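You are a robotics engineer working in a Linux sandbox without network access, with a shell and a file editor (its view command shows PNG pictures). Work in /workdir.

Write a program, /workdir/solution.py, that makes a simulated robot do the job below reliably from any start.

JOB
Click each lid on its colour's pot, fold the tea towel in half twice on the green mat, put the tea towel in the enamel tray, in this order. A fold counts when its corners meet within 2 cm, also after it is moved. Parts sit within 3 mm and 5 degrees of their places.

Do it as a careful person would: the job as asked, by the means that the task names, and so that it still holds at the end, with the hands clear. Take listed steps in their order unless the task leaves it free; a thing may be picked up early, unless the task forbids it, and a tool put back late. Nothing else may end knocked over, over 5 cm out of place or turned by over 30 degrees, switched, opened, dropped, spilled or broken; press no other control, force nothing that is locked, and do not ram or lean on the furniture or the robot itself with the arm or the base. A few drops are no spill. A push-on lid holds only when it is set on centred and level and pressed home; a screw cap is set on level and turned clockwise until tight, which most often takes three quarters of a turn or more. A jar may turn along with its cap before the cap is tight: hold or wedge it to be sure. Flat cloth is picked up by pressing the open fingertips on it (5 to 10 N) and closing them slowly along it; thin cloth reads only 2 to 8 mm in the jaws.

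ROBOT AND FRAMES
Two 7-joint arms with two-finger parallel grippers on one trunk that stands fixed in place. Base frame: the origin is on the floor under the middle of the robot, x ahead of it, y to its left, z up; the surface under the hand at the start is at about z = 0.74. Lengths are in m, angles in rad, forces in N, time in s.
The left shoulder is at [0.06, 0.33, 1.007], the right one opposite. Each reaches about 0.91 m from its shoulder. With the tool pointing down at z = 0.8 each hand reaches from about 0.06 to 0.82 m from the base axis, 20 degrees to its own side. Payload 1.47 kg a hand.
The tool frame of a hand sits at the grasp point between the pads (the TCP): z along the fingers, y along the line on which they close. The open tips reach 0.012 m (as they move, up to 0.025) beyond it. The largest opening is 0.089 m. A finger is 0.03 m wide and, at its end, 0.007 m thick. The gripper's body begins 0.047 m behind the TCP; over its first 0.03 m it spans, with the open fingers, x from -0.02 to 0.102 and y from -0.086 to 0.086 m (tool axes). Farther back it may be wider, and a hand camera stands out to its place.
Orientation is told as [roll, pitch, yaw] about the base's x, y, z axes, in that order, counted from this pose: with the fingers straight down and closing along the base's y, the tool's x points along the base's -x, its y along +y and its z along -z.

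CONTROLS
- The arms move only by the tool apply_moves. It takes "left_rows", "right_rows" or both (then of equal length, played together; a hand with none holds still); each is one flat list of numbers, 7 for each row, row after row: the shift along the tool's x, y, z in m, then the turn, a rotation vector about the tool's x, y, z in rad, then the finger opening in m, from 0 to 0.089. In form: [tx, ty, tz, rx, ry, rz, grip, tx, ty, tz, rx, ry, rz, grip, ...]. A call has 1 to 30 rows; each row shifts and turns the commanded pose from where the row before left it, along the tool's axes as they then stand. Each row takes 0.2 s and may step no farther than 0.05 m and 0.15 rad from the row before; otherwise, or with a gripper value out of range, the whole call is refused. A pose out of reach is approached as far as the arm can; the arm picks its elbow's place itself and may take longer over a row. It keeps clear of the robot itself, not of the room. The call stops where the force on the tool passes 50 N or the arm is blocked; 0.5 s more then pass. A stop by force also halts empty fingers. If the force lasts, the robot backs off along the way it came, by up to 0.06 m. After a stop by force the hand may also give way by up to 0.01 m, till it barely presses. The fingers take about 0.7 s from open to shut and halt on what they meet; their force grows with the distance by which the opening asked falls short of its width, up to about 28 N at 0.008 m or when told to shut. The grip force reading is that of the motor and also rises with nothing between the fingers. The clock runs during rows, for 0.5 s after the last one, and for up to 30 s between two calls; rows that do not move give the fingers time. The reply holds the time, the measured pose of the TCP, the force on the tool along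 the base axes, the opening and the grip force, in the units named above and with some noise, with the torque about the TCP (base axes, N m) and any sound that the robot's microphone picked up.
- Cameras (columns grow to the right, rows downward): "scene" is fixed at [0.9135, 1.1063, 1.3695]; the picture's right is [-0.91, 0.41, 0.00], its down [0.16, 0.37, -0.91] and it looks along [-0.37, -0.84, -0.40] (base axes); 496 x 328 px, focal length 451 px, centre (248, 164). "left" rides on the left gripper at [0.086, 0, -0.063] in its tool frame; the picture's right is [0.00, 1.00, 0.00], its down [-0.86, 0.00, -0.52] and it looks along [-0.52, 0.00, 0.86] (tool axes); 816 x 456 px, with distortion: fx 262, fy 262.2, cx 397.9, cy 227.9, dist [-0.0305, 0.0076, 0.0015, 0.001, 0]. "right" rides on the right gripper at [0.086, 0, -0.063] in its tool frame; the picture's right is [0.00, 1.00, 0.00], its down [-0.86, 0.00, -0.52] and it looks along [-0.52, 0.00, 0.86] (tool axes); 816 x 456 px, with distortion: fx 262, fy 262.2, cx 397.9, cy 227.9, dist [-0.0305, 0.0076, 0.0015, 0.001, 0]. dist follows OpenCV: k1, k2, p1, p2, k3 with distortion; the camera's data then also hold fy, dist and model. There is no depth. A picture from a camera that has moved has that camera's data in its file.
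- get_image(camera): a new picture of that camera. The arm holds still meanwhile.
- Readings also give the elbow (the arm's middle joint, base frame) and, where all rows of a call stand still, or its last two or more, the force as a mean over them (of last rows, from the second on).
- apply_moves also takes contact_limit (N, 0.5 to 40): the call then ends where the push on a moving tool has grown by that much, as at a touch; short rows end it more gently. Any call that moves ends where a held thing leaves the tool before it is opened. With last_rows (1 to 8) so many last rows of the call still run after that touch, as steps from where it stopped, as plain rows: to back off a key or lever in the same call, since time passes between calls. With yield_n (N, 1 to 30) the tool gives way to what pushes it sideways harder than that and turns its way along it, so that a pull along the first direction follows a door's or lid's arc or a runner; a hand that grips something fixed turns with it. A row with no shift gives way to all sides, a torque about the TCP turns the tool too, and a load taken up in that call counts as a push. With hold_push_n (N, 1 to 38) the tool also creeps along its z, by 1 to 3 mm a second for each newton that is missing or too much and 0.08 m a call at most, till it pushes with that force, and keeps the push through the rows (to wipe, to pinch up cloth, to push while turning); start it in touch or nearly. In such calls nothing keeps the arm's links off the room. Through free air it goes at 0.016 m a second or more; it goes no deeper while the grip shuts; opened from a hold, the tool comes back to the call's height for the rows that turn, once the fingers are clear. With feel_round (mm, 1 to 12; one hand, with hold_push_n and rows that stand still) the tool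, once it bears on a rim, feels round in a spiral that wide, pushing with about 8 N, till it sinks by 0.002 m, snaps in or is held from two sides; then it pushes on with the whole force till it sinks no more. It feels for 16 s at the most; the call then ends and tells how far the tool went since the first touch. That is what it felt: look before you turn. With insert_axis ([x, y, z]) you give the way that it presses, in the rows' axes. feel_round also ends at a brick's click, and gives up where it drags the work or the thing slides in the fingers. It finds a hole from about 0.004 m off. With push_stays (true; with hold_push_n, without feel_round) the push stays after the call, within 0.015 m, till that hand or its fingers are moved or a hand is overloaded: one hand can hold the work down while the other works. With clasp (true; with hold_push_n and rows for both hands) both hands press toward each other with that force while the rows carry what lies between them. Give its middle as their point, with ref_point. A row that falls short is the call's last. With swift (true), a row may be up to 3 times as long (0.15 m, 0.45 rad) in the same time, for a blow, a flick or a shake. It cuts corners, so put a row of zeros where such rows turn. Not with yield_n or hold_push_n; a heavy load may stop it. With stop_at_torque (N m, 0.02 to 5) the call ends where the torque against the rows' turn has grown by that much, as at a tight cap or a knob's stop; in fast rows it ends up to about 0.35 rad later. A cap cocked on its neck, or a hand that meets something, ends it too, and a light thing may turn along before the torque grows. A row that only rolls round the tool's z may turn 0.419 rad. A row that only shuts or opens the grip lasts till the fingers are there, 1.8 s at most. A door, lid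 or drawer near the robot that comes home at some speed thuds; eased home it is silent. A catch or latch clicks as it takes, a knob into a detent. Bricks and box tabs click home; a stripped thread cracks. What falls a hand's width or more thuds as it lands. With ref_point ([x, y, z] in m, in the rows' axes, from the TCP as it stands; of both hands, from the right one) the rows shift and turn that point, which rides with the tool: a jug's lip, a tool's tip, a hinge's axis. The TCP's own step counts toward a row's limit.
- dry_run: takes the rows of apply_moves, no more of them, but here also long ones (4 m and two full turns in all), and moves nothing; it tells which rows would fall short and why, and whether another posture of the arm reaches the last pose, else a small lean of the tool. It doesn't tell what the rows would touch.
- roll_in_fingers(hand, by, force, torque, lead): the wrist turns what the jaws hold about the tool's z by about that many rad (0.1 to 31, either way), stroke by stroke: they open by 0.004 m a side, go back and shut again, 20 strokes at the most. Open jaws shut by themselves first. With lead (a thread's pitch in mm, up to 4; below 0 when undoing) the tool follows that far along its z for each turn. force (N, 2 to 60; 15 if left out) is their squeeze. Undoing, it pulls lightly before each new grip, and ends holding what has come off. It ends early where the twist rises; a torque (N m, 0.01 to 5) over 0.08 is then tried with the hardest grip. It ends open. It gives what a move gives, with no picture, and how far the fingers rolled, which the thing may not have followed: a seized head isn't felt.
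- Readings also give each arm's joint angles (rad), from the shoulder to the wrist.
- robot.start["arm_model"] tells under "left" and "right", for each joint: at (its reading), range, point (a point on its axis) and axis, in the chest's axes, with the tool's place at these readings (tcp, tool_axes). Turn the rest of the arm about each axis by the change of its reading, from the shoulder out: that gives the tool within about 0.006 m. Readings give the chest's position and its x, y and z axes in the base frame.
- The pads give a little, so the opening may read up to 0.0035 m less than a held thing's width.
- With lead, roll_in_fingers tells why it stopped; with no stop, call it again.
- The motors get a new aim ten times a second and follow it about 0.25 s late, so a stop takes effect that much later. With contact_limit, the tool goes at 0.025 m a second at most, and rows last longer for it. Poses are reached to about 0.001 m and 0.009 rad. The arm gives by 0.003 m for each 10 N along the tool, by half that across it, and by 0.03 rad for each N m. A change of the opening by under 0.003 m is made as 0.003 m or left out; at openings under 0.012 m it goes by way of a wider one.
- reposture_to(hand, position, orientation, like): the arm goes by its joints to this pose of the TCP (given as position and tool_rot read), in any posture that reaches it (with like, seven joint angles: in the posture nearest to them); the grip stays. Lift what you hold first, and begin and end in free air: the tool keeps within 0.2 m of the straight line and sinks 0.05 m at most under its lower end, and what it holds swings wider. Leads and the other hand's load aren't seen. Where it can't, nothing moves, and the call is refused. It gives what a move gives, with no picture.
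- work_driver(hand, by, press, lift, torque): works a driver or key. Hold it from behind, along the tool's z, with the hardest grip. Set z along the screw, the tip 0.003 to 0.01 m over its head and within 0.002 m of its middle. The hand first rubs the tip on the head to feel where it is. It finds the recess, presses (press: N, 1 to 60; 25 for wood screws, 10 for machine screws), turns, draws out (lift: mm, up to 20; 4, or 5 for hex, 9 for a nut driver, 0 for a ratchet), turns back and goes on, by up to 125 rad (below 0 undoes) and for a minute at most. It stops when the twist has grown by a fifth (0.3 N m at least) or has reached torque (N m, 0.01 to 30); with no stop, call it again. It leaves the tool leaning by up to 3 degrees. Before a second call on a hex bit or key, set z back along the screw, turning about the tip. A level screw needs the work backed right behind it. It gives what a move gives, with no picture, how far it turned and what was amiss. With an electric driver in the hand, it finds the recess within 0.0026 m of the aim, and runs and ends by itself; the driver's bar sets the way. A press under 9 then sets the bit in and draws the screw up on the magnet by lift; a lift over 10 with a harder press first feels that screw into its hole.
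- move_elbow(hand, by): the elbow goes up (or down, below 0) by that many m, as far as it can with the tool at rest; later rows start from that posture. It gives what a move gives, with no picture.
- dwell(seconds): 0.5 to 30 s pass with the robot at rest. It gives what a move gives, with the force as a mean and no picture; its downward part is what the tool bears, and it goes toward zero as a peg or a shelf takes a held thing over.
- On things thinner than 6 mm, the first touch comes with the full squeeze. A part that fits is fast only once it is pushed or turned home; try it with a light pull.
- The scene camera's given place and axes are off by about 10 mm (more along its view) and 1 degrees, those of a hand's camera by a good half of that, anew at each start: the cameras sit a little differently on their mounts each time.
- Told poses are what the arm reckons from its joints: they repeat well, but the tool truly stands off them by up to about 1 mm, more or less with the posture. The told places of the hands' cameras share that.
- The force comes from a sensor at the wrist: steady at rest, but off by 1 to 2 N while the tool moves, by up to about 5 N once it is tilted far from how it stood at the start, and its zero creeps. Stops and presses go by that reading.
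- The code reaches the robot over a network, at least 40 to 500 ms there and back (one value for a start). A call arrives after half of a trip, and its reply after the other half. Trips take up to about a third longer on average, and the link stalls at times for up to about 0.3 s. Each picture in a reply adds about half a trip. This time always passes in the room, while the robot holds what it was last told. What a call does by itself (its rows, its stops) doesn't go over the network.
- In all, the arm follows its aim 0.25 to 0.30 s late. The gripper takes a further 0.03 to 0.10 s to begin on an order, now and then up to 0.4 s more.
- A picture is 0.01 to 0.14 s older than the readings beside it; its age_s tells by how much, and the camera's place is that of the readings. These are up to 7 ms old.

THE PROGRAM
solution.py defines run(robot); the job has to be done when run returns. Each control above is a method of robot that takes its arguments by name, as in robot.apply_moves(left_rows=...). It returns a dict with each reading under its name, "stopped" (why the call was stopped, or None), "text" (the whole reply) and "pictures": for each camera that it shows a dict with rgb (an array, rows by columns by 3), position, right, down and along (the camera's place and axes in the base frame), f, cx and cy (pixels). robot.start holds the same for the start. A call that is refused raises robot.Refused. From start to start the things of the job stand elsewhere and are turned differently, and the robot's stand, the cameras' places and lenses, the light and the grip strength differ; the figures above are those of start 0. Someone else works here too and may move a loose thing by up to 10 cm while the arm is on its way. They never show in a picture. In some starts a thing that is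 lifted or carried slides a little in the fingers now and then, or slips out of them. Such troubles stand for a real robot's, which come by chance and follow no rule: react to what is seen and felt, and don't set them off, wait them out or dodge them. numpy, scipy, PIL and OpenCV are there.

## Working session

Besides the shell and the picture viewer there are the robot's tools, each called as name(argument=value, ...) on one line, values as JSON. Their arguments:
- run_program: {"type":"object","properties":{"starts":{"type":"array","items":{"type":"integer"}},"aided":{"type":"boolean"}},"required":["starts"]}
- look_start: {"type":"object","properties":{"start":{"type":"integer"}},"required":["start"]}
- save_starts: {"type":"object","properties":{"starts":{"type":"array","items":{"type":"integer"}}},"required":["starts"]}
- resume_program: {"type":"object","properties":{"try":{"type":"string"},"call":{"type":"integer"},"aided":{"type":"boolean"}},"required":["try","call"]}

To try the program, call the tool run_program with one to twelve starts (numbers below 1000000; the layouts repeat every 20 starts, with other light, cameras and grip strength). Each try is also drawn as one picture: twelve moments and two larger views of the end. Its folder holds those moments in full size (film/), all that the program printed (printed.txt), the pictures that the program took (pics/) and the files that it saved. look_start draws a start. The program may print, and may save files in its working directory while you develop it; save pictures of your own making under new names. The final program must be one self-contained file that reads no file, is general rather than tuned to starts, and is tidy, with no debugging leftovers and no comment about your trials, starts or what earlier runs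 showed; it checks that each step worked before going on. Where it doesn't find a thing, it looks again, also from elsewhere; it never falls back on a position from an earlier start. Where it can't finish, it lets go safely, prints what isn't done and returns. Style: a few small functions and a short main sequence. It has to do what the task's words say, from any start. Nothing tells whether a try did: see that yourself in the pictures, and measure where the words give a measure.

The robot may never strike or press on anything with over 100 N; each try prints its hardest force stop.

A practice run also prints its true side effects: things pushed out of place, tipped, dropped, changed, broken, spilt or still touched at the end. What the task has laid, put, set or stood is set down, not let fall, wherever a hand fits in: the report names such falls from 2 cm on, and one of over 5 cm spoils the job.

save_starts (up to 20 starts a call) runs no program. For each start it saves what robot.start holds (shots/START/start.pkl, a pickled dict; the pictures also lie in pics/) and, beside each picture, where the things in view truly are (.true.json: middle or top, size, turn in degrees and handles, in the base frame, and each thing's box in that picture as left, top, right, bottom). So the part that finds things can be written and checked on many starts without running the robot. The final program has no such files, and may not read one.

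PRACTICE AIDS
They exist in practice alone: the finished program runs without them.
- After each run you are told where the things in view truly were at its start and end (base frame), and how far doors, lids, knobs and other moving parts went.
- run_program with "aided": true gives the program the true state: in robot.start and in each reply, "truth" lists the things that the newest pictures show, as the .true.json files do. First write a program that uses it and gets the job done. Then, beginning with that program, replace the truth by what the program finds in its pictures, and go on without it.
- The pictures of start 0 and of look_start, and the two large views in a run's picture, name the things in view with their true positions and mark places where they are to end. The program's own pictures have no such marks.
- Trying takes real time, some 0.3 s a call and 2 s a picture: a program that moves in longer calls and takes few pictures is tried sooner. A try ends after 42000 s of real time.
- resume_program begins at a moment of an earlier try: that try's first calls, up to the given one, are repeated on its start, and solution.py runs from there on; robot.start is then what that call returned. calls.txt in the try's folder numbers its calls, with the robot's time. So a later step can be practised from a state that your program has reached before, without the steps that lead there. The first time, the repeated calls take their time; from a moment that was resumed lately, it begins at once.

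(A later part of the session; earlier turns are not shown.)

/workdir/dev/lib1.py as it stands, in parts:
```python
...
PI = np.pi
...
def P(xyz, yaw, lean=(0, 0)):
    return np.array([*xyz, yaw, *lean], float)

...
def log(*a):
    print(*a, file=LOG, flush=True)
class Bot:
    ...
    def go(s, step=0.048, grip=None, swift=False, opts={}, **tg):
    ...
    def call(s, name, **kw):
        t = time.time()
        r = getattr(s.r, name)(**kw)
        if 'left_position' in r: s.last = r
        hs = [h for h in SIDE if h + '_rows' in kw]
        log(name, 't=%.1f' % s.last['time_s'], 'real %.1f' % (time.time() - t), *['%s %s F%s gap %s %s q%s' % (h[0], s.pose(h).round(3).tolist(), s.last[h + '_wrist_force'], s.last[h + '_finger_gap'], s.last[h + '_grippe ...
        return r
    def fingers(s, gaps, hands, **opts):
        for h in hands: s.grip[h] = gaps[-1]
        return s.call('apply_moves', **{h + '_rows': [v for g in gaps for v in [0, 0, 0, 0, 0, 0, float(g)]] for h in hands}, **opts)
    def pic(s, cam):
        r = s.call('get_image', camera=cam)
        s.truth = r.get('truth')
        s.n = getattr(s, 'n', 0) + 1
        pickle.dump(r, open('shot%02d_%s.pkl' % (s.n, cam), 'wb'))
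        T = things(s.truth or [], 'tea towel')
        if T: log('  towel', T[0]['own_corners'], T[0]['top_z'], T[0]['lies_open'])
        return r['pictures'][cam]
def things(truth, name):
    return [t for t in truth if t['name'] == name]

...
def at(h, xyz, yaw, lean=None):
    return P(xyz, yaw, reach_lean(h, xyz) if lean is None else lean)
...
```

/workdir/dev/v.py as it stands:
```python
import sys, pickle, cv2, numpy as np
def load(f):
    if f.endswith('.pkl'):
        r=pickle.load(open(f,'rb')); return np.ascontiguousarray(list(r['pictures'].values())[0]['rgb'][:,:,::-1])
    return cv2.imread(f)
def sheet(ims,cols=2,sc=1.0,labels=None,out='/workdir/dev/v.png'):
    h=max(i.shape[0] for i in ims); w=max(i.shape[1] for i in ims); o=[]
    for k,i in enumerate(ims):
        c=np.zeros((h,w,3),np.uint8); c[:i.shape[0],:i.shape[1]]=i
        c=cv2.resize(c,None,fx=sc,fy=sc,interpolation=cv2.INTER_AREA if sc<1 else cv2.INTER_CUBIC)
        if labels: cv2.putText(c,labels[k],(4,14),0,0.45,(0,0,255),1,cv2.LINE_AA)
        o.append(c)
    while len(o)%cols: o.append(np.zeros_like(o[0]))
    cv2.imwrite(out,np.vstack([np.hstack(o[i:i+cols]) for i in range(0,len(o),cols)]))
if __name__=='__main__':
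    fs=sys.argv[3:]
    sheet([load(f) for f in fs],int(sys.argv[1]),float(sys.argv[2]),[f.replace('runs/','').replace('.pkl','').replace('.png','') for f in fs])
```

View /workdir/dev/v.png

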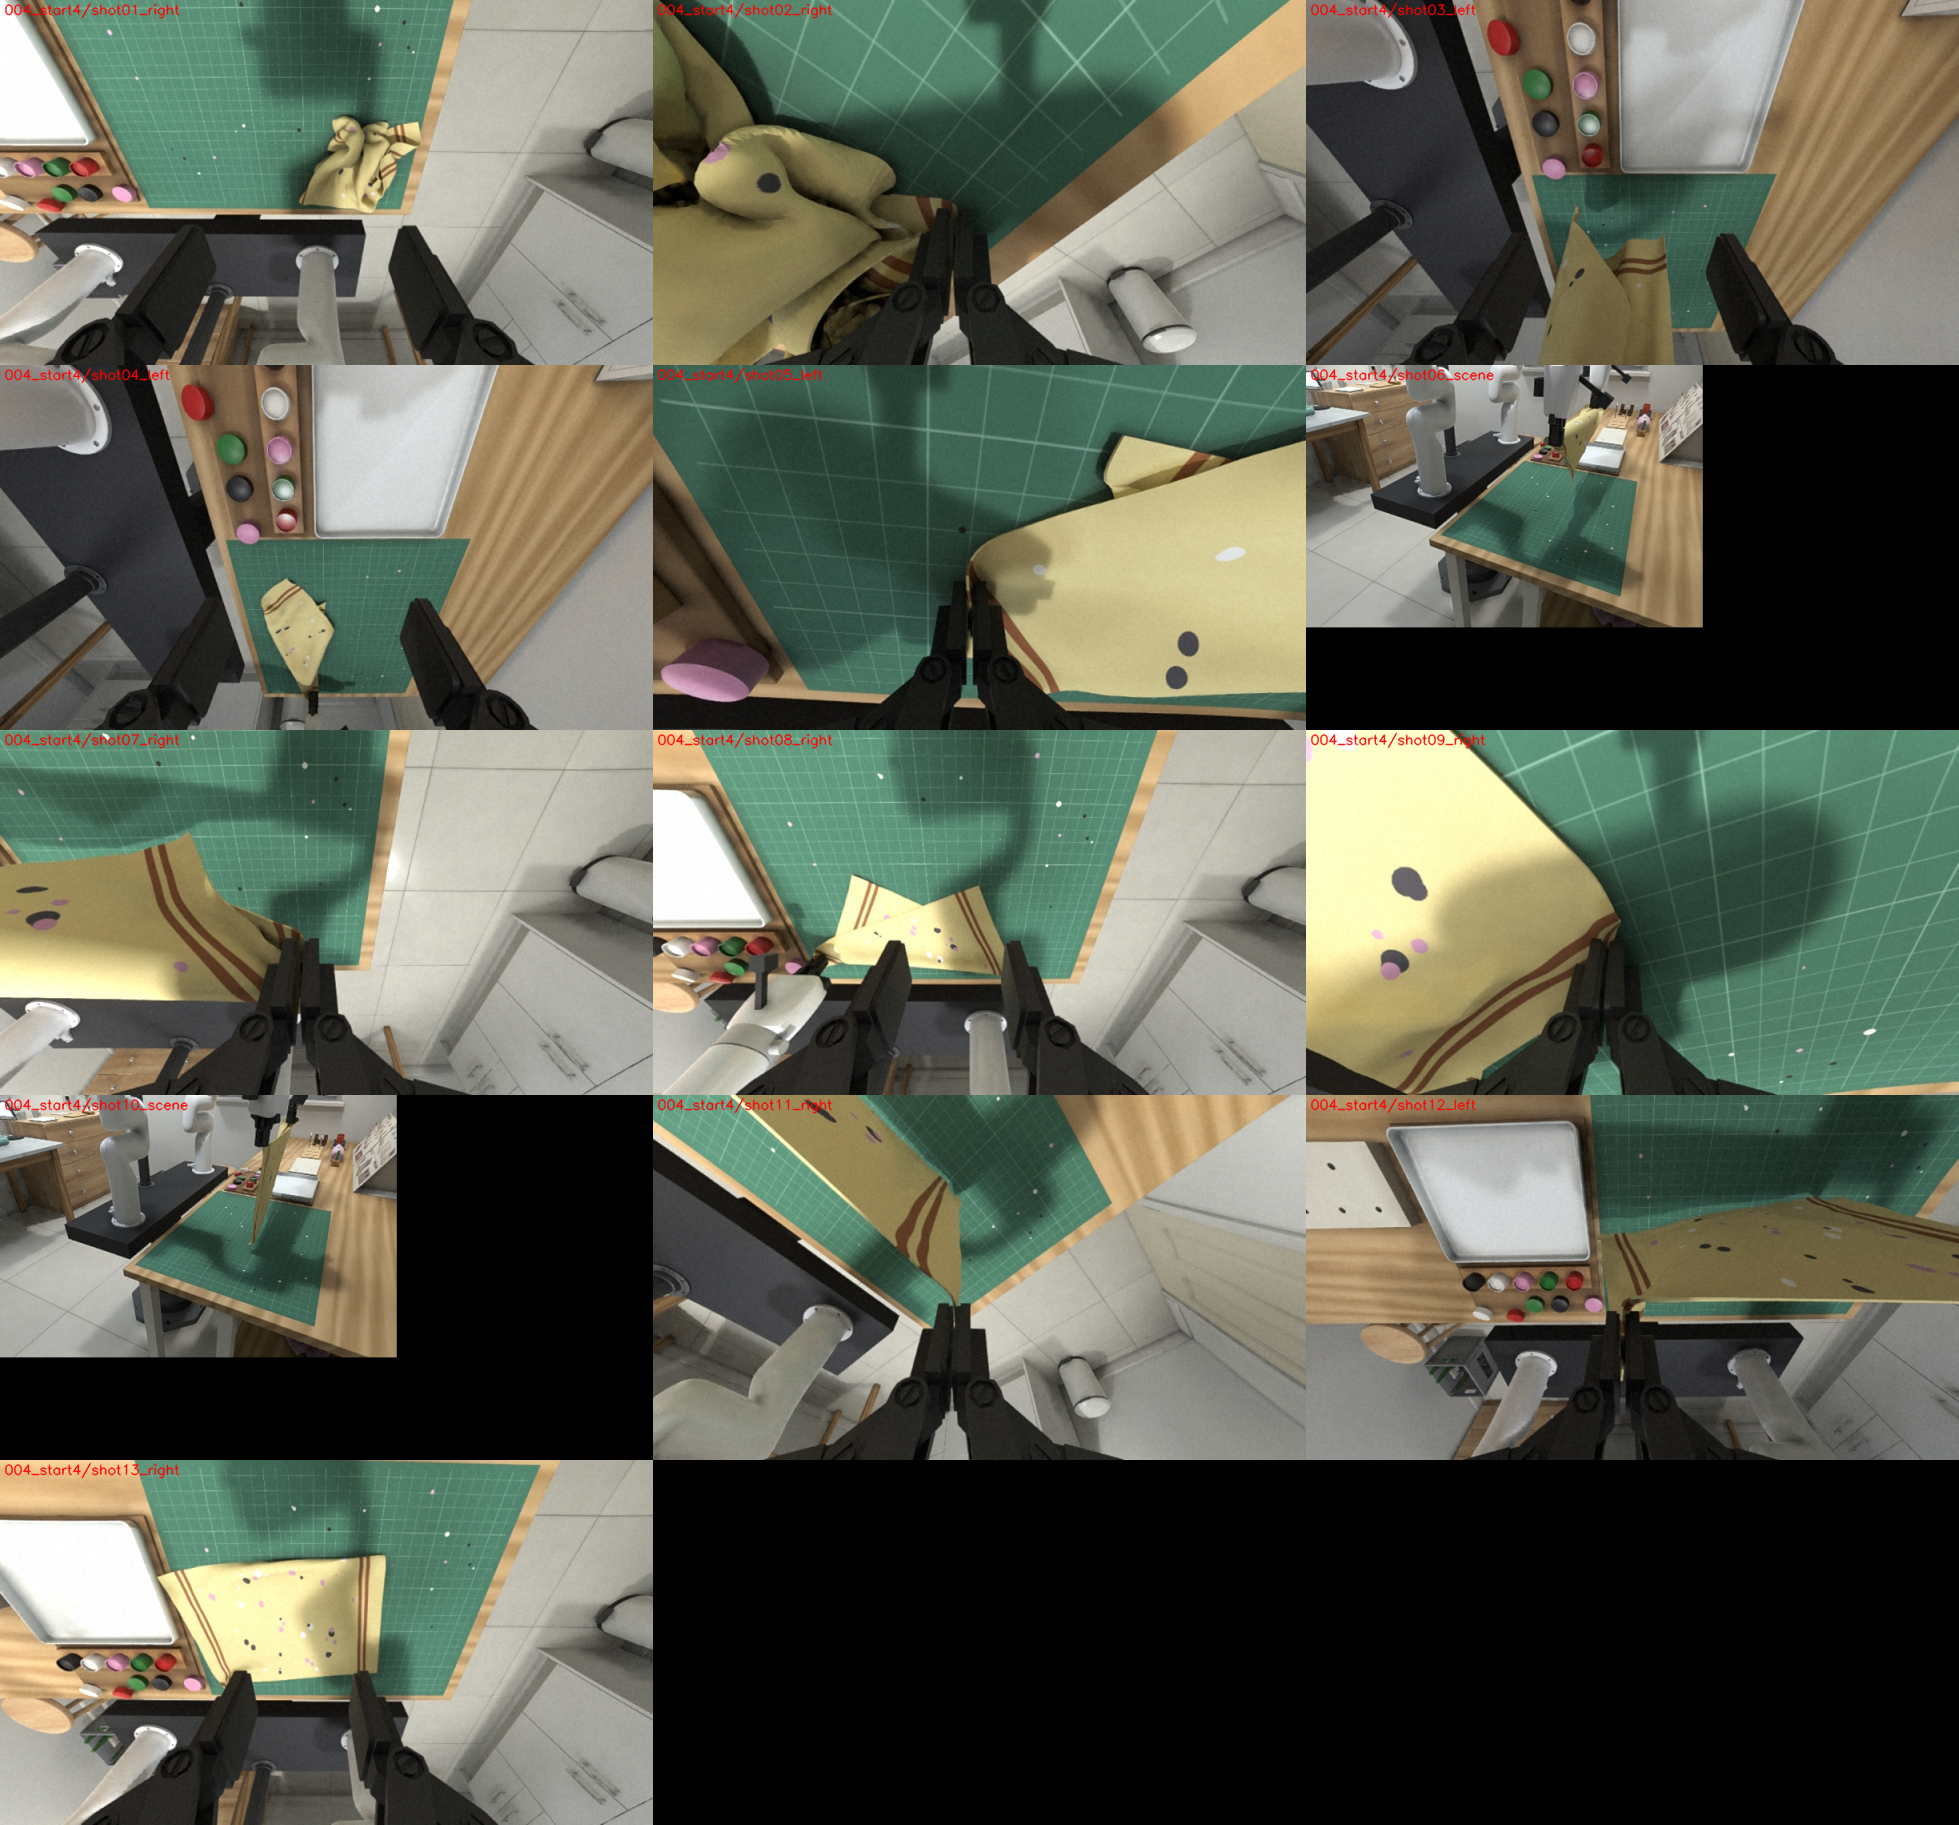

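```bash
cd /workdir; python3 dev/v.py 4 0.6 $(for s in 3 14 5 16; do echo runs/004_start$s/shot{04,05,08,13}*.pkl; done); for s in 3 14 5 16; do grep -E "F\[" runs/004_start$s/log.txt | grep -oE "gap [0-9.]+ [0-9.]+" | awk '$2<0.02{printf "%s/%s ",$2,$3}'; echo; done
```

```text
0.0093/21.5 0.0029/8.7 0.0029/8.9 0.0026/21.8 0.0026/22.1 0.0029/8.8 0.0029/22.5 0.0026/21.7 0.0029/22.1 0.0038/3.0 0.0026/21.6 0.0019/21.9 0.0019/21.8 0.0026/22.0 0.0019/22.4 
0.0051/4.6 0.0048/4.0 0.0048/3.9 0.0061/5.3 0.0032/27.1 0.0048/4.0 0.0056/5.3 0.0032/26.0 0.0056/5.5 0.0019/26.9 0.0032/27.0 0.0019/27.5 0.0019/26.7 0.0032/26.7 0.0019/26.9 
0.006/5.2 0.0015/27.5 0.0015/28.0 0.0048/3.5 0.0024/28.0 0.0015/27.8 0.0015/27.5 0.0024/27.9 0.0015/27.4 0.0024/28.3 0.0024/27.7 0.0024/27.7 0.0024/27.8 0.0024/28.3 0.0024/28.2 
0.0008/25.5 0.0004/24.7 0.0/18.7 0.0016/11.3 0.0016/11.5 0.0/18.7 0.0/18.6 0.0016/11.6 0.0/19.5 0.0109/24.1 0.0016/11.5 0.0101/22.6 0.0101/23.0 0.0016/11.1 0.0101/22.8 
```

View /workdir/dev/v.png

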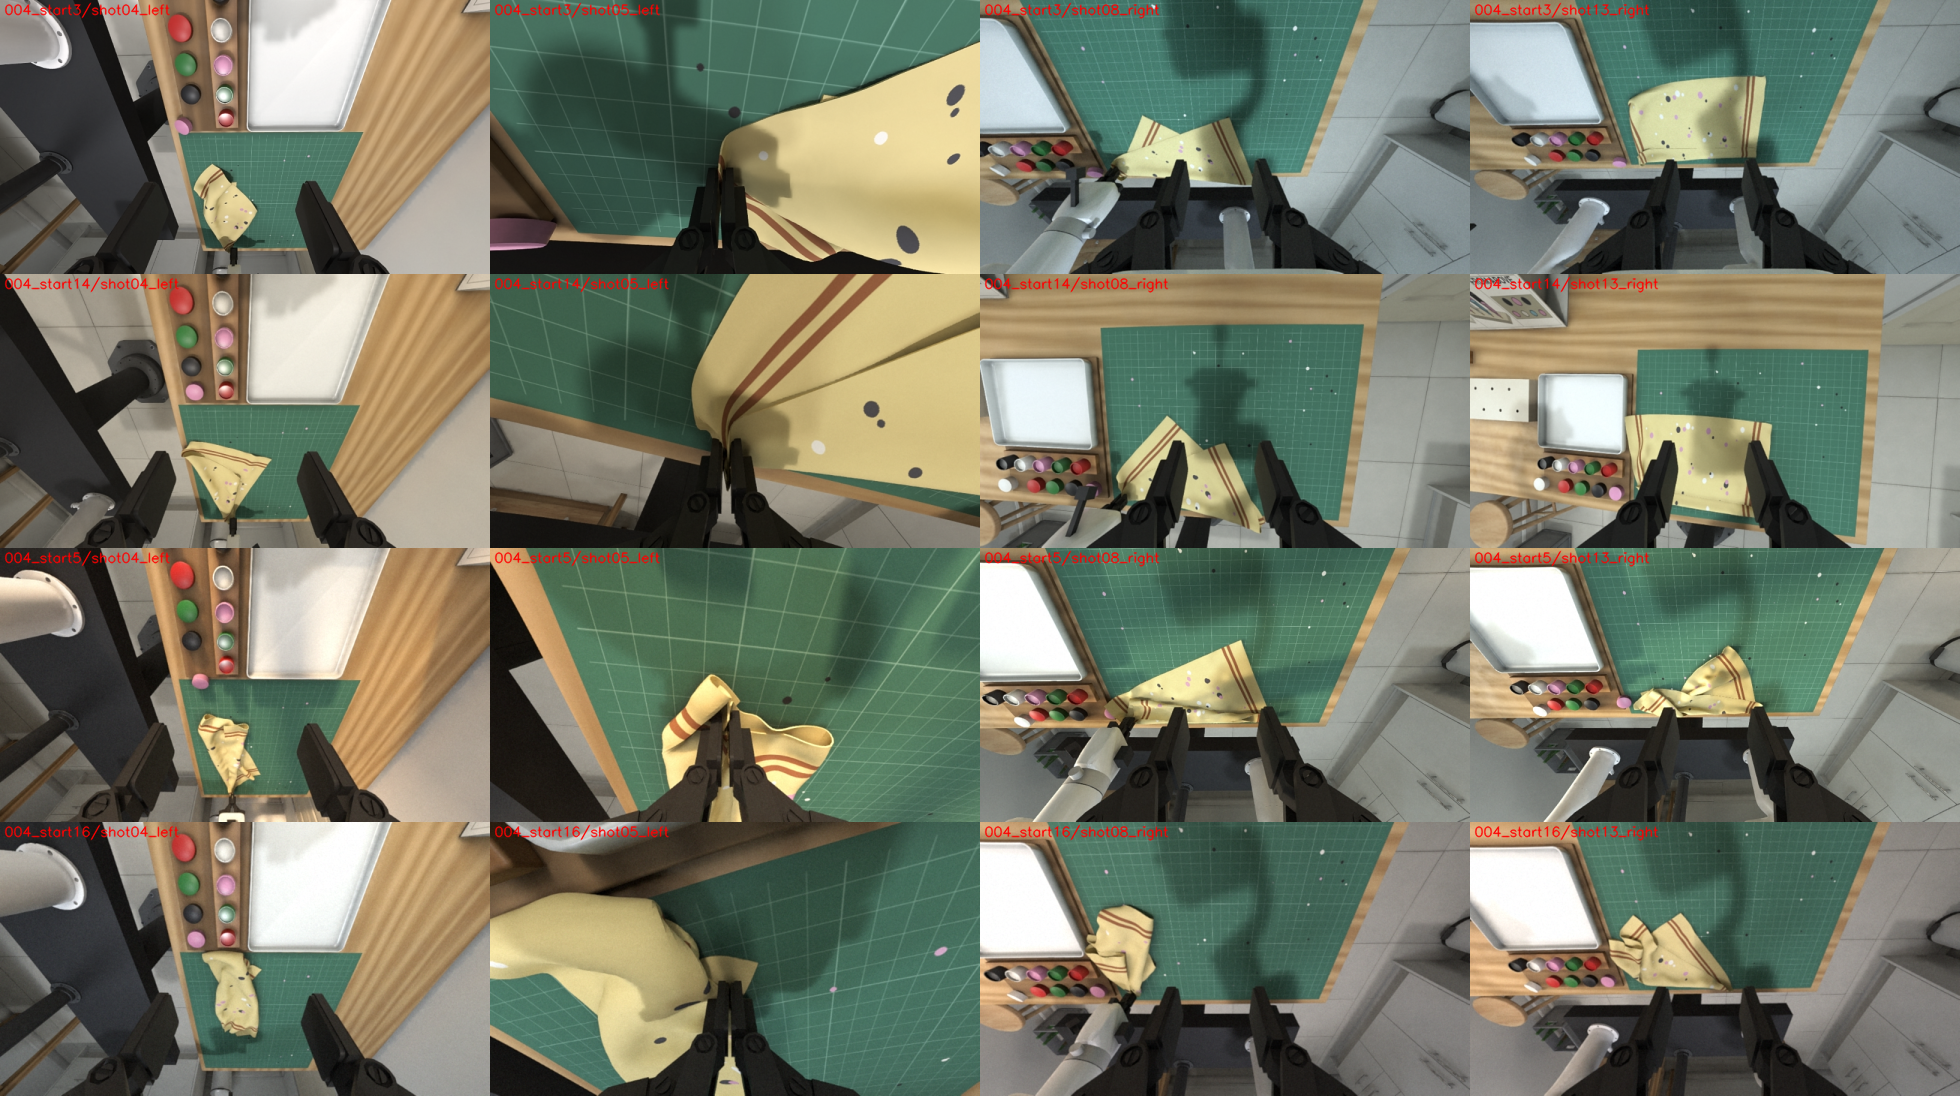

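```bash
cd /workdir; cat > dev/vis.py <<'E'
import numpy as np, cv2
from scipy.optimize import least_squares
from scipy.spatial.transform import Rotation as Rot
TABLE = 0.74

class View:
    """A hand camera's picture with its geometry; fix is the mount's error (shift, turn)."""
    def __init__(self, pic, fix=np.zeros(6)):
        self.rgb = pic['rgb']
        self.K = np.array([[pic['f'], 0, pic['cx']], [0, pic.get('fy', pic['f']), pic['cy']], [0, 0, 1.0]])
        self.dist = np.array(pic.get('dist', np.zeros(5)), float)
        self.told_R = Rot.from_matrix(np.array([pic['right'], pic['down'], pic['along']]).T).as_matrix()
        self.told_p = np.array(pic['position'], float)
        self.correct(fix)
    def correct(self, fix):
        self.p = self.told_p + self.told_R @ fix[:3]
        self.R = self.told_R @ Rot.from_rotvec(fix[3:]).as_matrix()
    def pixel(self, pts):
        c = (np.asarray(pts, float) - self.p) @ self.R
        xy = np.clip(c[..., :2] / np.maximum(c[..., 2:], 1e-6), -2.2, 2.2)
        x, y = xy[..., 0], xy[..., 1]
        k1, k2, p1, p2, k3 = self.dist
        r2 = x * x + y * y
        s = 1 + r2 * (k1 + r2 * (k2 + r2 * k3))
        u = x * s + 2 * p1 * x * y + p2 * (r2 + 2 * x * x)
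        v = y * s + p1 * (r2 + 2 * y * y) + 2 * p2 * x * y
        return np.stack([u * self.K[0, 0] + self.K[0, 2], v * self.K[1, 1] + self.K[1, 2]], -1) - HALF
    def rays(self, px):
        n = cv2.undistortPoints(np.asarray(px, float).reshape(-1, 1, 2) + HALF, self.K, self.dist)[:, 0]
        return np.c_[n, np.ones(len(n))]
    def ground(self, rays, z=TABLE):
        d = rays @ self.R.T
        return self.p[:2] + d[:, :2] * ((z - self.p[2]) / np.minimum(d[:, 2:], -1e-3))
    def plan(self, lo, hi, z=TABLE, res=0.001, img=None):
        """The picture redrawn on a level plane: rows along x, columns along y."""
        X, Y = np.meshgrid(np.arange(lo[0], hi[0], res), np.arange(lo[1], hi[1], res), indexing='ij')
        px = self.pixel(np.stack([X, Y, np.full_like(X, z)], -1)).astype(np.float32)
        return cv2.remap(self.rgb if img is None else img, px, None, cv2.INTER_LINEAR)
HALF = 0.0

def sample(img, px):
    px = np.asarray(px, np.float32)
    out = cv2.remap(img, px.reshape(px.shape[0], -1, 2), None, cv2.INTER_LINEAR, borderMode=cv2.BORDER_REPLICATE)
    return out.reshape(px.shape[:-1] + img.shape[2:])

def chroma(rgb, blur=0.8):
    f = cv2.GaussianBlur(rgb.astype(np.float32), (0, 0), blur) + 4
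    return np.log(f[..., 0] / f[..., 1]), np.log(f[..., 2] / f[..., 1]), f[..., 1] - 4

def biggest(mask):
    n, lab, st, _ = cv2.connectedComponentsWithStats(mask.astype(np.uint8), connectivity=4)
    return lab == 1 + np.argmax(st[1:, 4]) if n > 1 else mask.astype(bool)

def mat_edge(view):
    """Rays to the points where green mat meets wood."""
    rg, bg, g = chroma(view.rgb)
    green = biggest(cv2.morphologyEx(((rg < -0.2) & (bg < 0.15) & (bg - rg > 0.12) & (g > 25)).astype(np.uint8), cv2.MORPH_CLOSE, np.ones((3, 3))))
    cs = cv2.findContours(green.astype(np.uint8), cv2.RETR_EXTERNAL, cv2.CHAIN_APPROX_NONE)[0]
    if not cs: return np.zeros((0, 3))
    c = max(cs, key=len)[:, 0].astype(float)
    t = np.roll(c, -4, 0) - np.roll(c, 4, 0)
    n = np.c_[-t[:, 1], t[:, 0]] / np.maximum(np.linalg.norm(t, axis=1), 1e-6)[:, None]
    s = np.arange(-4, 5.01, 0.5)
    prof = sample(view.rgb.astype(np.float32), c[:, None] + s[:, None] * n[:, None])
    red = prof[..., 0] - prof[..., 1]
    inner, outer = red[:, :3].mean(1), red[:, -3:].mean(1)
    share = np.clip((red - inner[:, None]) / np.maximum(outer - inner, 1)[:, None], 0, 1)
    off = s[-1] + 0.25 - 0.5 * share.sum(1)
    o = prof[:, -3:].mean(1) + 4
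    h, w = g.shape
    ok = (o[:, 0] > 1.12 * o[:, 1]) & (o[:, 1] > 1.15 * o[:, 2]) & (outer - inner > 25) & (np.abs(c - [w / 2, h / 2]) < [w / 2 - 7, h / 2 - 7]).all(1)
    return view.rays((c + off[:, None] * n)[ok][::2]) if ok.any() else np.zeros((0, 3))

def turn2(a):
    return np.array([[np.cos(a), -np.sin(a)], [np.sin(a), np.cos(a)]])

def calibrate(views):
    """Fits the mat's rectangle and both cameras' mount errors to the mat's edges. views: [(hand, View)]"""
    edges = [mat_edge(v) for _, v in views]
    pts = np.vstack([v.ground(e) for (_, v), e in zip(views, edges)])
    c, size, a = cv2.minAreaRect(pts.astype(np.float32))
    a = np.radians(a)
    while a > np.pi / 4: a, size = a - np.pi / 2, size[::-1]
    x = np.r_[np.zeros(12), c, a, size[0] / 2 - 0.008, size[1] / 2 - 0.008]
    def misfit(x):
        out = []
        for (h, v), e in zip(views, edges):
            v.correct(x[:6] if h == 'left' else x[6:12])
            p = v.ground(e)
            d = np.abs((p - x[12:14]) @ turn2(x[14])) - x[15:17]
            out.append(d.max(1) * 0.4 / np.linalg.norm(np.c_[p, np.full(len(p), TABLE)] - v.p, axis=1))
        return np.concatenate(out)
    prior = np.tile([0.005] * 3 + [0.01] * 3, 2)
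    for scale in (0.01, 0.003, 0.001, 0.0006):
        def cost(x):
            r = misfit(x) / scale
            return np.r_[np.sign(r) * np.sqrt(np.log1p(r * r)) * 0.3, x[:12] / prior]
        x = least_squares(cost, x, x_scale=0.003, max_nfev=15).x
    r = misfit(x)
    return x, r
E
cat > dev/t_cal.py <<'E'
import sys,glob,pickle,time; sys.path.insert(0,'dev')
import vis; from vis import *
np.set_printoptions(precision=1,suppress=True,linewidth=200)
for half in (0,0.5):
  vis.HALF=half
  for d in sorted(glob.glob('runs/003*')):
    s=int(d.split('start')[1]); st=pickle.load(open(f'shots/{s}/start.pkl','rb'))
    V=[(h,View(st['pictures'][h])) for h in('left','right')]
    for f in sorted(glob.glob(d+'/shot*.pkl')):
        r=pickle.load(open(f,'rb')); h=f.split('_')[-1][:-4]; V.append((h,View(r['pictures'][h])))
        m=[t for t in r['truth'] if t['name']=='green mat']
        if m: mat=m[0]['top']
    t=time.time(); x,r=calibrate(V)
    print(s,'L',x[:6]*1e3,'R',x[6:12]*1e3,'mat',(x[12:14]-mat[:2])*1e3,round(x[14]*1e3,1),x[15:]*2e3,len(r),'%.2f %.2f'%(np.median(abs(r))*1e3,np.mean(abs(r)<0.001)),'%.1fs'%(time.time()-t))
E
python3 dev/t_cal.py
```

```text
1 L [-2.2  2.6  5.9  5.7  6.4 -7. ] R [  2.5  -2.4 -10.7   0.4   5.3  -7.3] mat [ -12.4 9159.9] 1.4 [  496.  18957.1] 1269 0.23 0.76 0.3s
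12 L [ 2.1 -0.6 -0.   0.6 -1.1 -8.3] R [-0.5  0.3 -0.9  2.7  1.8  4.3] mat [  -80.6 14421.4] 5.5 [  493.5 29472.1] 1089 0.21 0.63 0.2s
14 L [ 1.4 -5.  -3.6 -6.7  6.3 -6.1] R [-2.  -2.5  3.1 -2.3  6.3 -5.6] mat [0.5 0.5] 3.5 [499.4 641.8] 1195 0.11 0.94 0.2s
17 L [-3.  -0.2 -0.4  1.  -2.8  9.1] R [-1.8 -2.1  0.5  5.6 -1.7 -6.6] mat [ -4.  616.4] 4.3 [ 492.3 1853.7] 1074 0.28 0.66 0.3s
18 L [  1.3   1.4  -2.3 -20.6   6.4  -4.6] R [-3.6 -0.3  6.6 -1.7 -1.4 18.3] mat [-0.6 -0.2] -5.0 [498.3 637.8] 1401 0.11 0.96 0.2s
4 L [-1.7  0.7 -1.7  0.6  2.4  9.5] R [ 7.7  3.7  3.9  2.6  9.6 -1.8] mat [  0.3 598.3] 0.6 [ 501.7 1840.4] 1124 0.24 0.65 0.2s
6 L [-0.  -5.2 -8.7  3.2  6.8 -8.6] R [ 5.9  6.5 -6.  -1.9  5.  -5.5] mat [-0.3  0.7] 0.9 [496.4 635.3] 1314 0.14 0.92 0.2s
9 L [  0.7   1.  -10.5 -12.7  -3.7   1.1] R [ 0.5 -6.9  2.1 -9.6 -4.2  4.8] mat [ -1.5 623.4] 0.3 [ 497.5 1883. ] 1684 0.19 0.72 0.2s
1 L [-2.4  2.6  6.2  6.5  5.5 -5.9] R [  2.   -3.  -10.7   1.    4.5  -6.3] mat [ -0.2 628.3] 0.2 [ 496.4 1894.1] 1269 0.23 0.75 0.2s
12 L [ 1.7 -1.  -0.   1.2 -2.2 -7.6] R [-1.2 -0.5 -1.1  2.9  1.5  4.5] mat [ -104.4 19394.5] 5.3 [  493.8 39418.8] 1089 0.21 0.63 0.3s
14 L [ 1.1 -6.  -2.9 -7.5  5.3 -5.4] R [-2.2 -3.3  2.8 -2.2  5.1 -4.7] mat [1.  0.4] 2.6 [500.5 642.4] 1195 0.12 0.94 0.2s
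17 L [-3.4 -0.5 -0.4  1.4 -3.7 10.2] R [-2.4 -2.9  0.5  5.6 -2.2 -6.2] mat [ -3.9 615.1] 3.8 [ 492.6 1851.3] 1074 0.30 0.66 0.3s
18 L [  0.6   1.   -2.2 -20.    6.   -4.1] R [-4.  -0.9  6.7 -1.3 -2.1 18.7] mat [-0.7 -0.3] -5.3 [498.5 637.9] 1401 0.10 0.96 0.2s
4 L [-2.   0.3 -1.7  1.   1.2 10.3] R [ 7.1  3.   3.7  2.9  9.2 -1.4] mat [  0.5 598. ] 0.2 [ 502.1 1840.2] 1124 0.23 0.65 0.3s
6 L [-0.8 -5.6 -8.7  4.   6.6 -8.2] R [ 5.3  5.9 -5.9 -1.2  4.4 -5.2] mat [-0.3  0.6] 0.7 [496.6 635.3] 1314 0.14 0.92 0.2s
9 L [ -0.2   0.3  -9.9 -12.2  -4.1   1.3] R [-0.3 -7.7  2.6 -9.4 -4.3  4.9] mat [ -1.6 623.7] 0.2 [ 497.3 1882.7] 1684 0.19 0.72 0.2s
```

```bash
cd /workdir; python3 - <<'E'
s=open('dev/vis.py').read()
i=s.index("def calibrate")
s=s[:i]+'''MAT_HALF = np.array([0.25, 0.32])
def green_mask(rgb):
    rg, bg, g = chroma(rgb)
    green = (rg < -0.2) & (bg < 0.15) & (bg - rg > 0.12) & (g > 25)
    return biggest(cv2.morphologyEx(green.astype(np.uint8), cv2.MORPH_CLOSE, np.ones((3, 3))))

def calibrate(views):
    """Fits the mat's rectangle and both cameras' mount errors to the mat's edges. views: [(hand, View)]"""
    edges = [mat_edge(v) for _, v in views]
    lo, res = np.array([0.0, -1.0]), 0.004
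    green = np.max([v.plan(lo, (1.3, 0.7), res=res, img=green_mask(v.rgb).astype(np.uint8)) for _, v in views], 0)
    c, size, a = cv2.minAreaRect(np.argwhere(biggest(cv2.morphologyEx(green, cv2.MORPH_OPEN, np.ones((7, 7))))).astype(np.float32))
    a = (np.radians(a) + np.pi / 4) % (np.pi / 2) - np.pi / 4
    x = np.r_[np.zeros(12), lo + np.array(c) * res, a, 0, 0]
    def misfit(x):
        out = []
        for (h, v), e in zip(views, edges):
            v.correct(x[:6] if h == 'left' else x[6:12])
            p = v.ground(e)
            d = np.abs((p - x[12:14]) @ turn2(x[14])) - MAT_HALF
            out.append(d.max(1) * 0.4 / np.linalg.norm(np.c_[p, np.full(len(p), TABLE)] - v.p, axis=1) - x[15 if h == 'left' else 16])
        return np.concatenate(out)
    prior = np.tile([0.005] * 3 + [0.01] * 3, 2)
    for scale in (0.01, 0.003, 0.001, 0.0005):
        def cost(x):
            r = misfit(x) / scale
            return np.r_[np.sign(r) * np.sqrt(np.log1p(r * r)) * 0.5, x[:12] / prior, x[15:] / 0.0003]
        x = least_squares(cost, x, x_scale=0.003, max_nfev=15).x
    r = misfit(x)
    return x, r
'''
s=s.replace("""    rg, bg, g = chroma(view.rgb)
    green = biggest(cv2.morphologyEx(((rg < -0.2) & (bg < 0.15) & (bg - rg > 0.12) & (g > 25)).astype(np.uint8), cv2.MORPH_CLOSE, np.ones((3, 3))))
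""","    green = green_mask(view.rgb)\n").replace("h, w = g.shape","h, w = green.shape")
open('dev/vis.py','w').write(s)
E
sed -i 's/x\[15:\]\*2e3/(x[15:]*1e4)/' dev/t_cal.py; python3 dev/t_cal.py
```

```text
1 L [ -6.7  -0.2   1.4   3.6  13.  -11.4] R [  0.1  -2.8 -12.7   0.4   9.3 -10. ] mat [ 0.7 -0.8] 5.0 [-1.1 -7.9] 1269 0.17 0.97 0.3s
12 L [ -2.9  -7.2   8.6 -21.9   5.1  -7.1] R [ 1.2  1.1 -7.7  3.   0.5  8.9] mat [-1.6  0.4] 0.1 [-5.8 -0.6] 1089 0.16 0.91 0.3s
14 L [ 0.9 -5.7 -4.5 -8.3  7.8 -5.6] R [-2.8 -3.4  4.  -4.2  6.9 -5.4] mat [0.8 0.7] 3.1 [ 2.9 -0.2] 1195 0.12 0.93 0.3s
17 L [-7.1  1.   0.6 -3.2 -1.5 10.9] R [ 1.  -0.1 -9.4  7.1 -1.9 -4.7] mat [-2.6  1.4] 1.6 [-0.5  1.8] 1074 0.22 0.90 0.3s
18 L [  1.    1.4  -1.9 -20.5   6.8  -4.3] R [-3.5 -0.   5.8 -1.3 -1.1 18.3] mat [-0.6 -0.3] -4.9 [-6.7 -3.6] 1401 0.11 0.96 0.3s
4 L [ -3.1  -4.2   3.5 -11.    7.1   9.2] R [ 7.1  3.9  6.2  2.9  9.1 -0.2] mat [ 0.6 -0.1] -1.2 [-3.8 -2. ] 1124 0.14 0.94 0.3s
6 L [-1.5 -5.6 -6.8  2.3  6.9 -8.5] R [ 6.6  6.6 -9.3 -2.2  5.3 -5.9] mat [-0.5  0.6] 1.3 [-9.7 -0.9] 1314 0.14 0.89 0.4s
9 L [  2.3  -1.   -8.8 -16.4  -5.7   1.9] R [ 0.1 -6.7 -0.1 -9.4 -3.8  6.7] mat [-1.2 -0.1] -1.4 [-9.3 -0. ] 1684 0.15 0.94 0.3s
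1 L [ -7.1  -0.6   1.9   3.9  12.  -10.7] R [ -0.3  -3.2 -12.6   1.2   8.5  -9.5] mat [ 0.6 -0.8] 4.5 [-0.3 -7.3] 1269 0.18 0.97 0.3s
12 L [ -3.   -7.3   8.6 -20.7   3.7  -6.5] R [ 0.7  0.5 -7.8  3.6 -0.1  9. ] mat [-1.6  0.3] 0.0 [-5.7  0.1] 1089 0.15 0.91 0.3s
14 L [ 0.5 -6.  -4.  -7.6  6.7 -5. ] R [-3.2 -4.   4.1 -3.4  6.  -4.7] mat [0.8 0.6] 2.6 [3.4 0.5] 1195 0.13 0.93 0.3s
17 L [-7.3  0.5  0.8 -3.  -2.5 11.7] R [ 0.6 -0.9 -9.4  7.2 -2.6 -4.3] mat [-2.6  1.3] 1.1 [-0.6  2. ] 1074 0.21 0.89 0.3s
18 L [  0.2   1.   -1.8 -19.8   6.6  -3.8] R [-3.8 -0.7  5.8 -1.  -1.9 18.7] mat [-0.7 -0.4] -5.1 [-6.4 -2.5] 1401 0.11 0.96 0.3s
4 L [-3.2 -4.4  3.5 -9.6  5.5  9.9] R [ 6.6  3.4  6.2  3.6  8.5 -0.1] mat [ 0.6 -0.1] -1.3 [-3.6 -1.3] 1124 0.14 0.94 0.3s
6 L [-1.3 -4.  -8.3  4.9  7.4 -7. ] R [ 6.3  6.1 -9.4 -1.6  4.2 -4.9] mat [-0.5  0.7] 0.3 [-10.7   0.1] 1314 0.13 0.90 0.4s
9 L [  1.8  -1.4  -8.4 -16.   -6.7   2.6] R [-0.5 -7.1 -0.1 -8.5 -4.3  7.3] mat [-1.2 -0.2] -1.9 [-8.6  0.9] 1684 0.15 0.94 0.3s
```

```bash
cd /workdir; cat > dev/t_z.py <<'E'
import sys,glob,pickle,time; sys.path.insert(0,'dev')
from vis import *; from v import *
ims=[]
for s,k in ((4,3),(18,4),(1,3)):
    d=f'runs/003_start{s}'; st=pickle.load(open(f'shots/{s}/start.pkl','rb'))
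    V=[(h,View(st['pictures'][h])) for h in('left','right')]
    for f in sorted(glob.glob(d+'/shot*.pkl')):
        r=pickle.load(open(f,'rb')); h=f.split('_')[-1][:-4]; V.append((h,View(r['pictures'][h])))
    x,_=calibrate(V)
    print([(t['centre'],t['tilt']) for t in r['truth'] if t['name']=='pot lid'])
    c=x[12:14]+[-0.115,0.49]
    im=V[k+1][1].plan(c-[0.16,0.2],c+[0.04,0.2],z=0.789,res=0.0003)[:,:,::-1].copy()
    for i in range(-2,3):
        cv2.circle(im,(int((0.2+i*0.056)/0.0003),int(0.16/0.0003)),int(0.019/0.0003),(255,0,0),1)
    ims.append(im[200:])
sheet(ims,1)
E
python3 dev/t_z.py
```

```text
[([0.307, 0.209, 0.757], 0), ([0.276, 0.415, 0.755], 20), ([0.308, 0.125, 0.757], 0), ([0.307, 0.27, 0.757], 0), ([0.268, 0.331, 0.755], 22)]
[([0.307, 0.308, 0.757], 0), ([0.277, 0.537, 0.753], 14), ([0.3, 0.203, 0.755], 22), ([0.307, 0.37, 0.757], 0), ([0.307, 0.432, 0.757], 0)]
[([0.407, 0.208, 0.757], 0), ([0.39, 0.431, 0.754], 20), ([0.364, 0.133, 0.754], 18), ([0.407, 0.27, 0.757], 0), ([0.407, 0.332, 0.757], 0)]
```

View /workdir/dev/v.png

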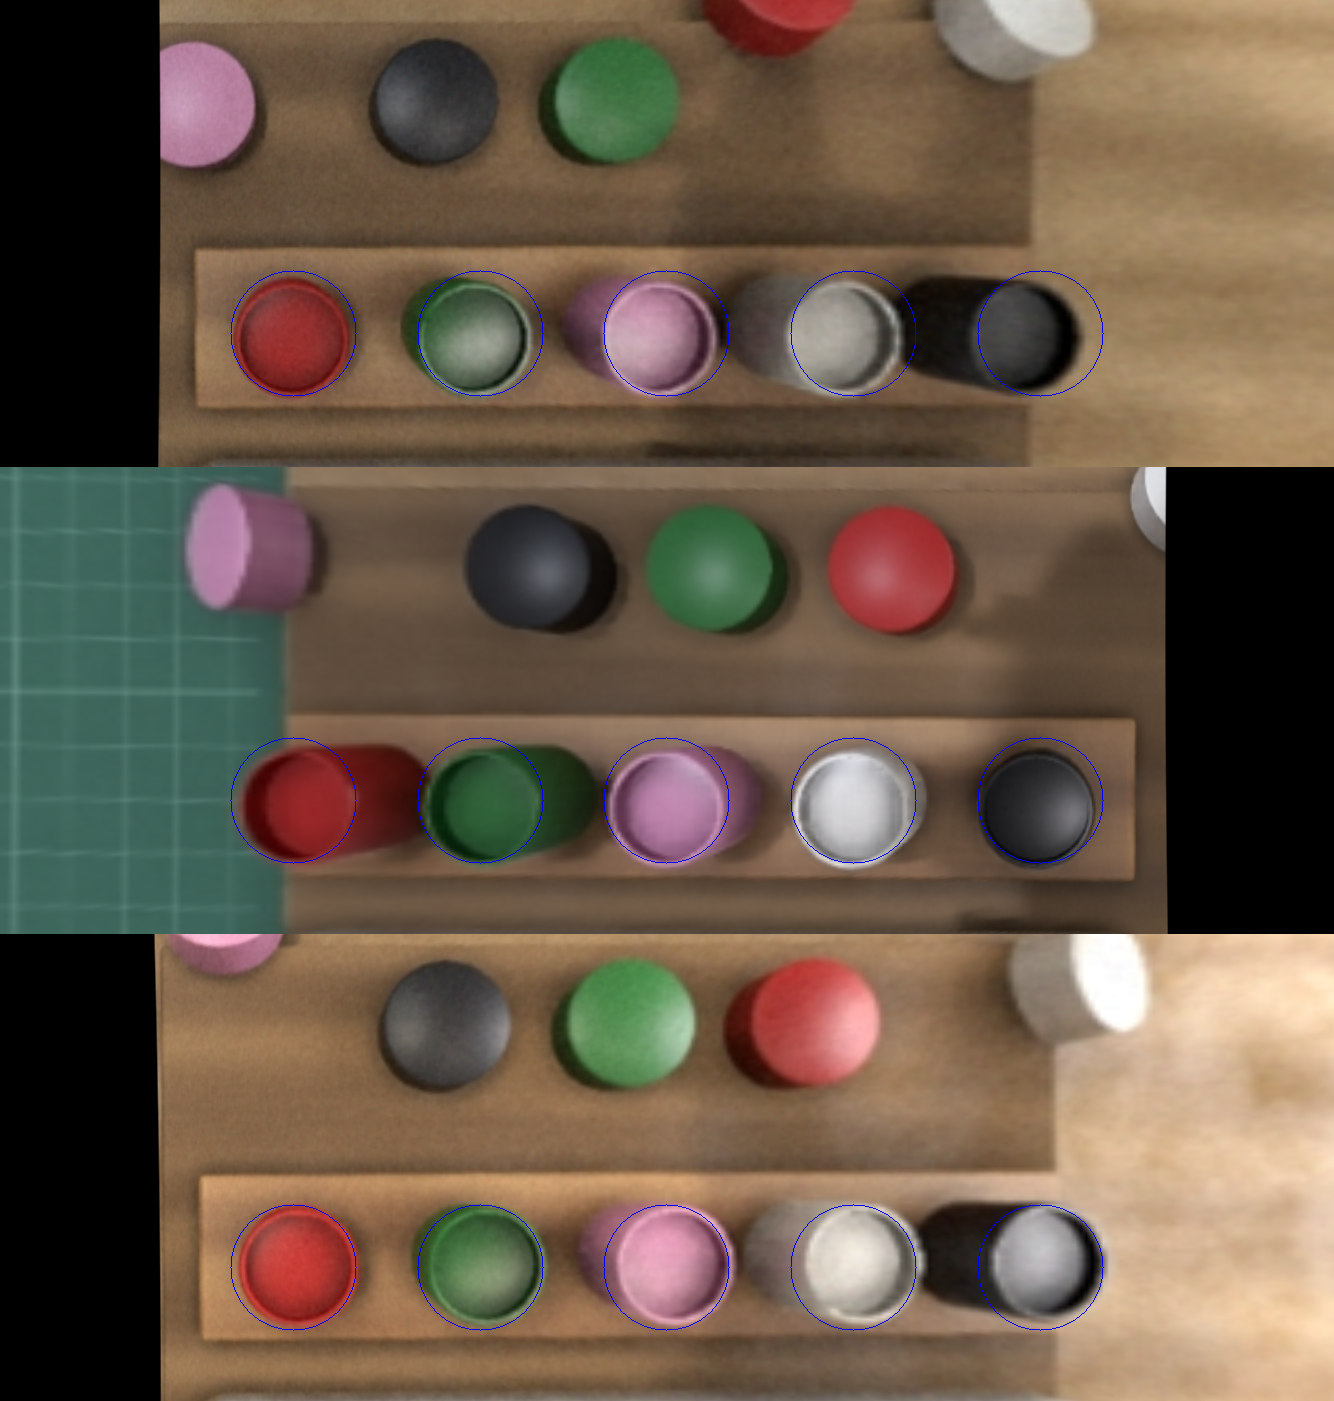

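```bash
cd /workdir; cat > dev/e4.py <<'E'
def run(robot):
    b = Bot(robot)
    mat = np.array(things(b.truth, 'green mat')[0]['top'])
    xn, yl = mat[0] - 0.25, mat[1] + 0.32
    var = int(round(robot.start['left_position'][0] * 1e4)) % 3
    pots = mat[:2] + [-0.115, 0.49]
    b.go(left=[at('left', [xn + 0.15, yl + 0.05, 1.05], PI / 2)], right=[at('right', [max(xn + 0.15, 0.4), mat[1] - 0.1, 1.1], -PI / 2)], swift=True)
    b.pic('right'); b.pic('left')
    b.go(left=[at('left', [xn + 0.15, yl + 0.02, 1.0], PI)], right=[at('right', [mat[0], mat[1], 1.15], -PI)], swift=True)
    b.pic('right'); b.pic('left')
    b.go(left=[at('left', [xn + 0.15, yl + 0.05, 0.95], 1.5 * PI)], right=[at('right', [xn + 0.2, mat[1] - 0.1, 0.98], -1.5 * PI)], swift=True)
    b.pic('right'); b.pic('left')
    b.go(left=[at('left', [xn + 0.08, pots[1], 1.0], PI)], right=[at('right', [xn + 0.2, mat[1] - 0.1, 1.1], -PI)], swift=True)
    b.pic('left')
    lids = sorted([t for t in things(b.truth, 'pot lid')], key=lambda t: t['centre'][1])
    log([(t['centre'], t['tilt']) for t in lids])
    for k, (lid, slot) in enumerate(zip(lids, (0, 2, -1, -2, 1))):
        if lid['tilt'] > 2: continue
        c = lid['centre']; yaw = PI / 2 if c[1] > pots[1] else 1.5 * PI
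        yaw = PI / 2
        b.go(left=[P([c[0], c[1], 0.86], yaw)], swift=True, grip=0.06)
        b.pic('left')
        b.go(left=[P([c[0], c[1], 0.7745], yaw)], step=0.03)
        b.fingers([0.03], ['left'])
        off = np.array([[1, 0], [0, 1], [-0.7, -0.7]][var]) * 0.001 * [0, 1.5, 2.5, 3.5, 5][k]
        p = pots + [0, slot * 0.055]
        log('LID', k, 'off', off)
        b.go(left=[P([c[0], c[1], 0.85], yaw), P([p[0], p[1] + 0.03, 0.85], yaw)])
        b.pic('left')
        p = p + off
        b.go(left=[P([*p, 0.84], yaw), P([*p, 0.82], yaw)], step=0.02)
        b.go(left=[P([*p, 0.79], yaw)], step=0.003, opts=dict(contact_limit=4))
        b.call('apply_moves', left_rows=[0, 0, 0, 0, 0, 0, 0.03] * 6, hold_push_n=15)
        b.call('apply_moves', left_rows=[0, 0, 0, 0, 0, 0, 0.03] * 6, hold_push_n=36)
        log(b.last['text'].split('chest axes')[1].replace('\n', ' | ')[50:])
        b.fingers([0.055], ['left'])
        b.go(left=[P([*p, 0.86], yaw)])
        b.pic('left')
        log('RESULT', [((np.array(t['centre']) - [*(p - off), 0]).round(3).tolist(), t['tilt']) for t in things(b.truth, 'pot lid') if np.linalg.norm(t['centre'][:2] - p) < 0.03])
E
cat dev/lib1.py dev/e4.py > solution.py; python3 -c "
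import pickle
for s in (13,0,14,17,7,19): print(s,int(round(pickle.load(open(f'shots/{s}/start.pkl','rb'))['left_position'][0]*1e4))%3,end='; ')
"
```

```text
13 2; 0 2; 14 1; 17 0; 7 2; 19 2; 
```

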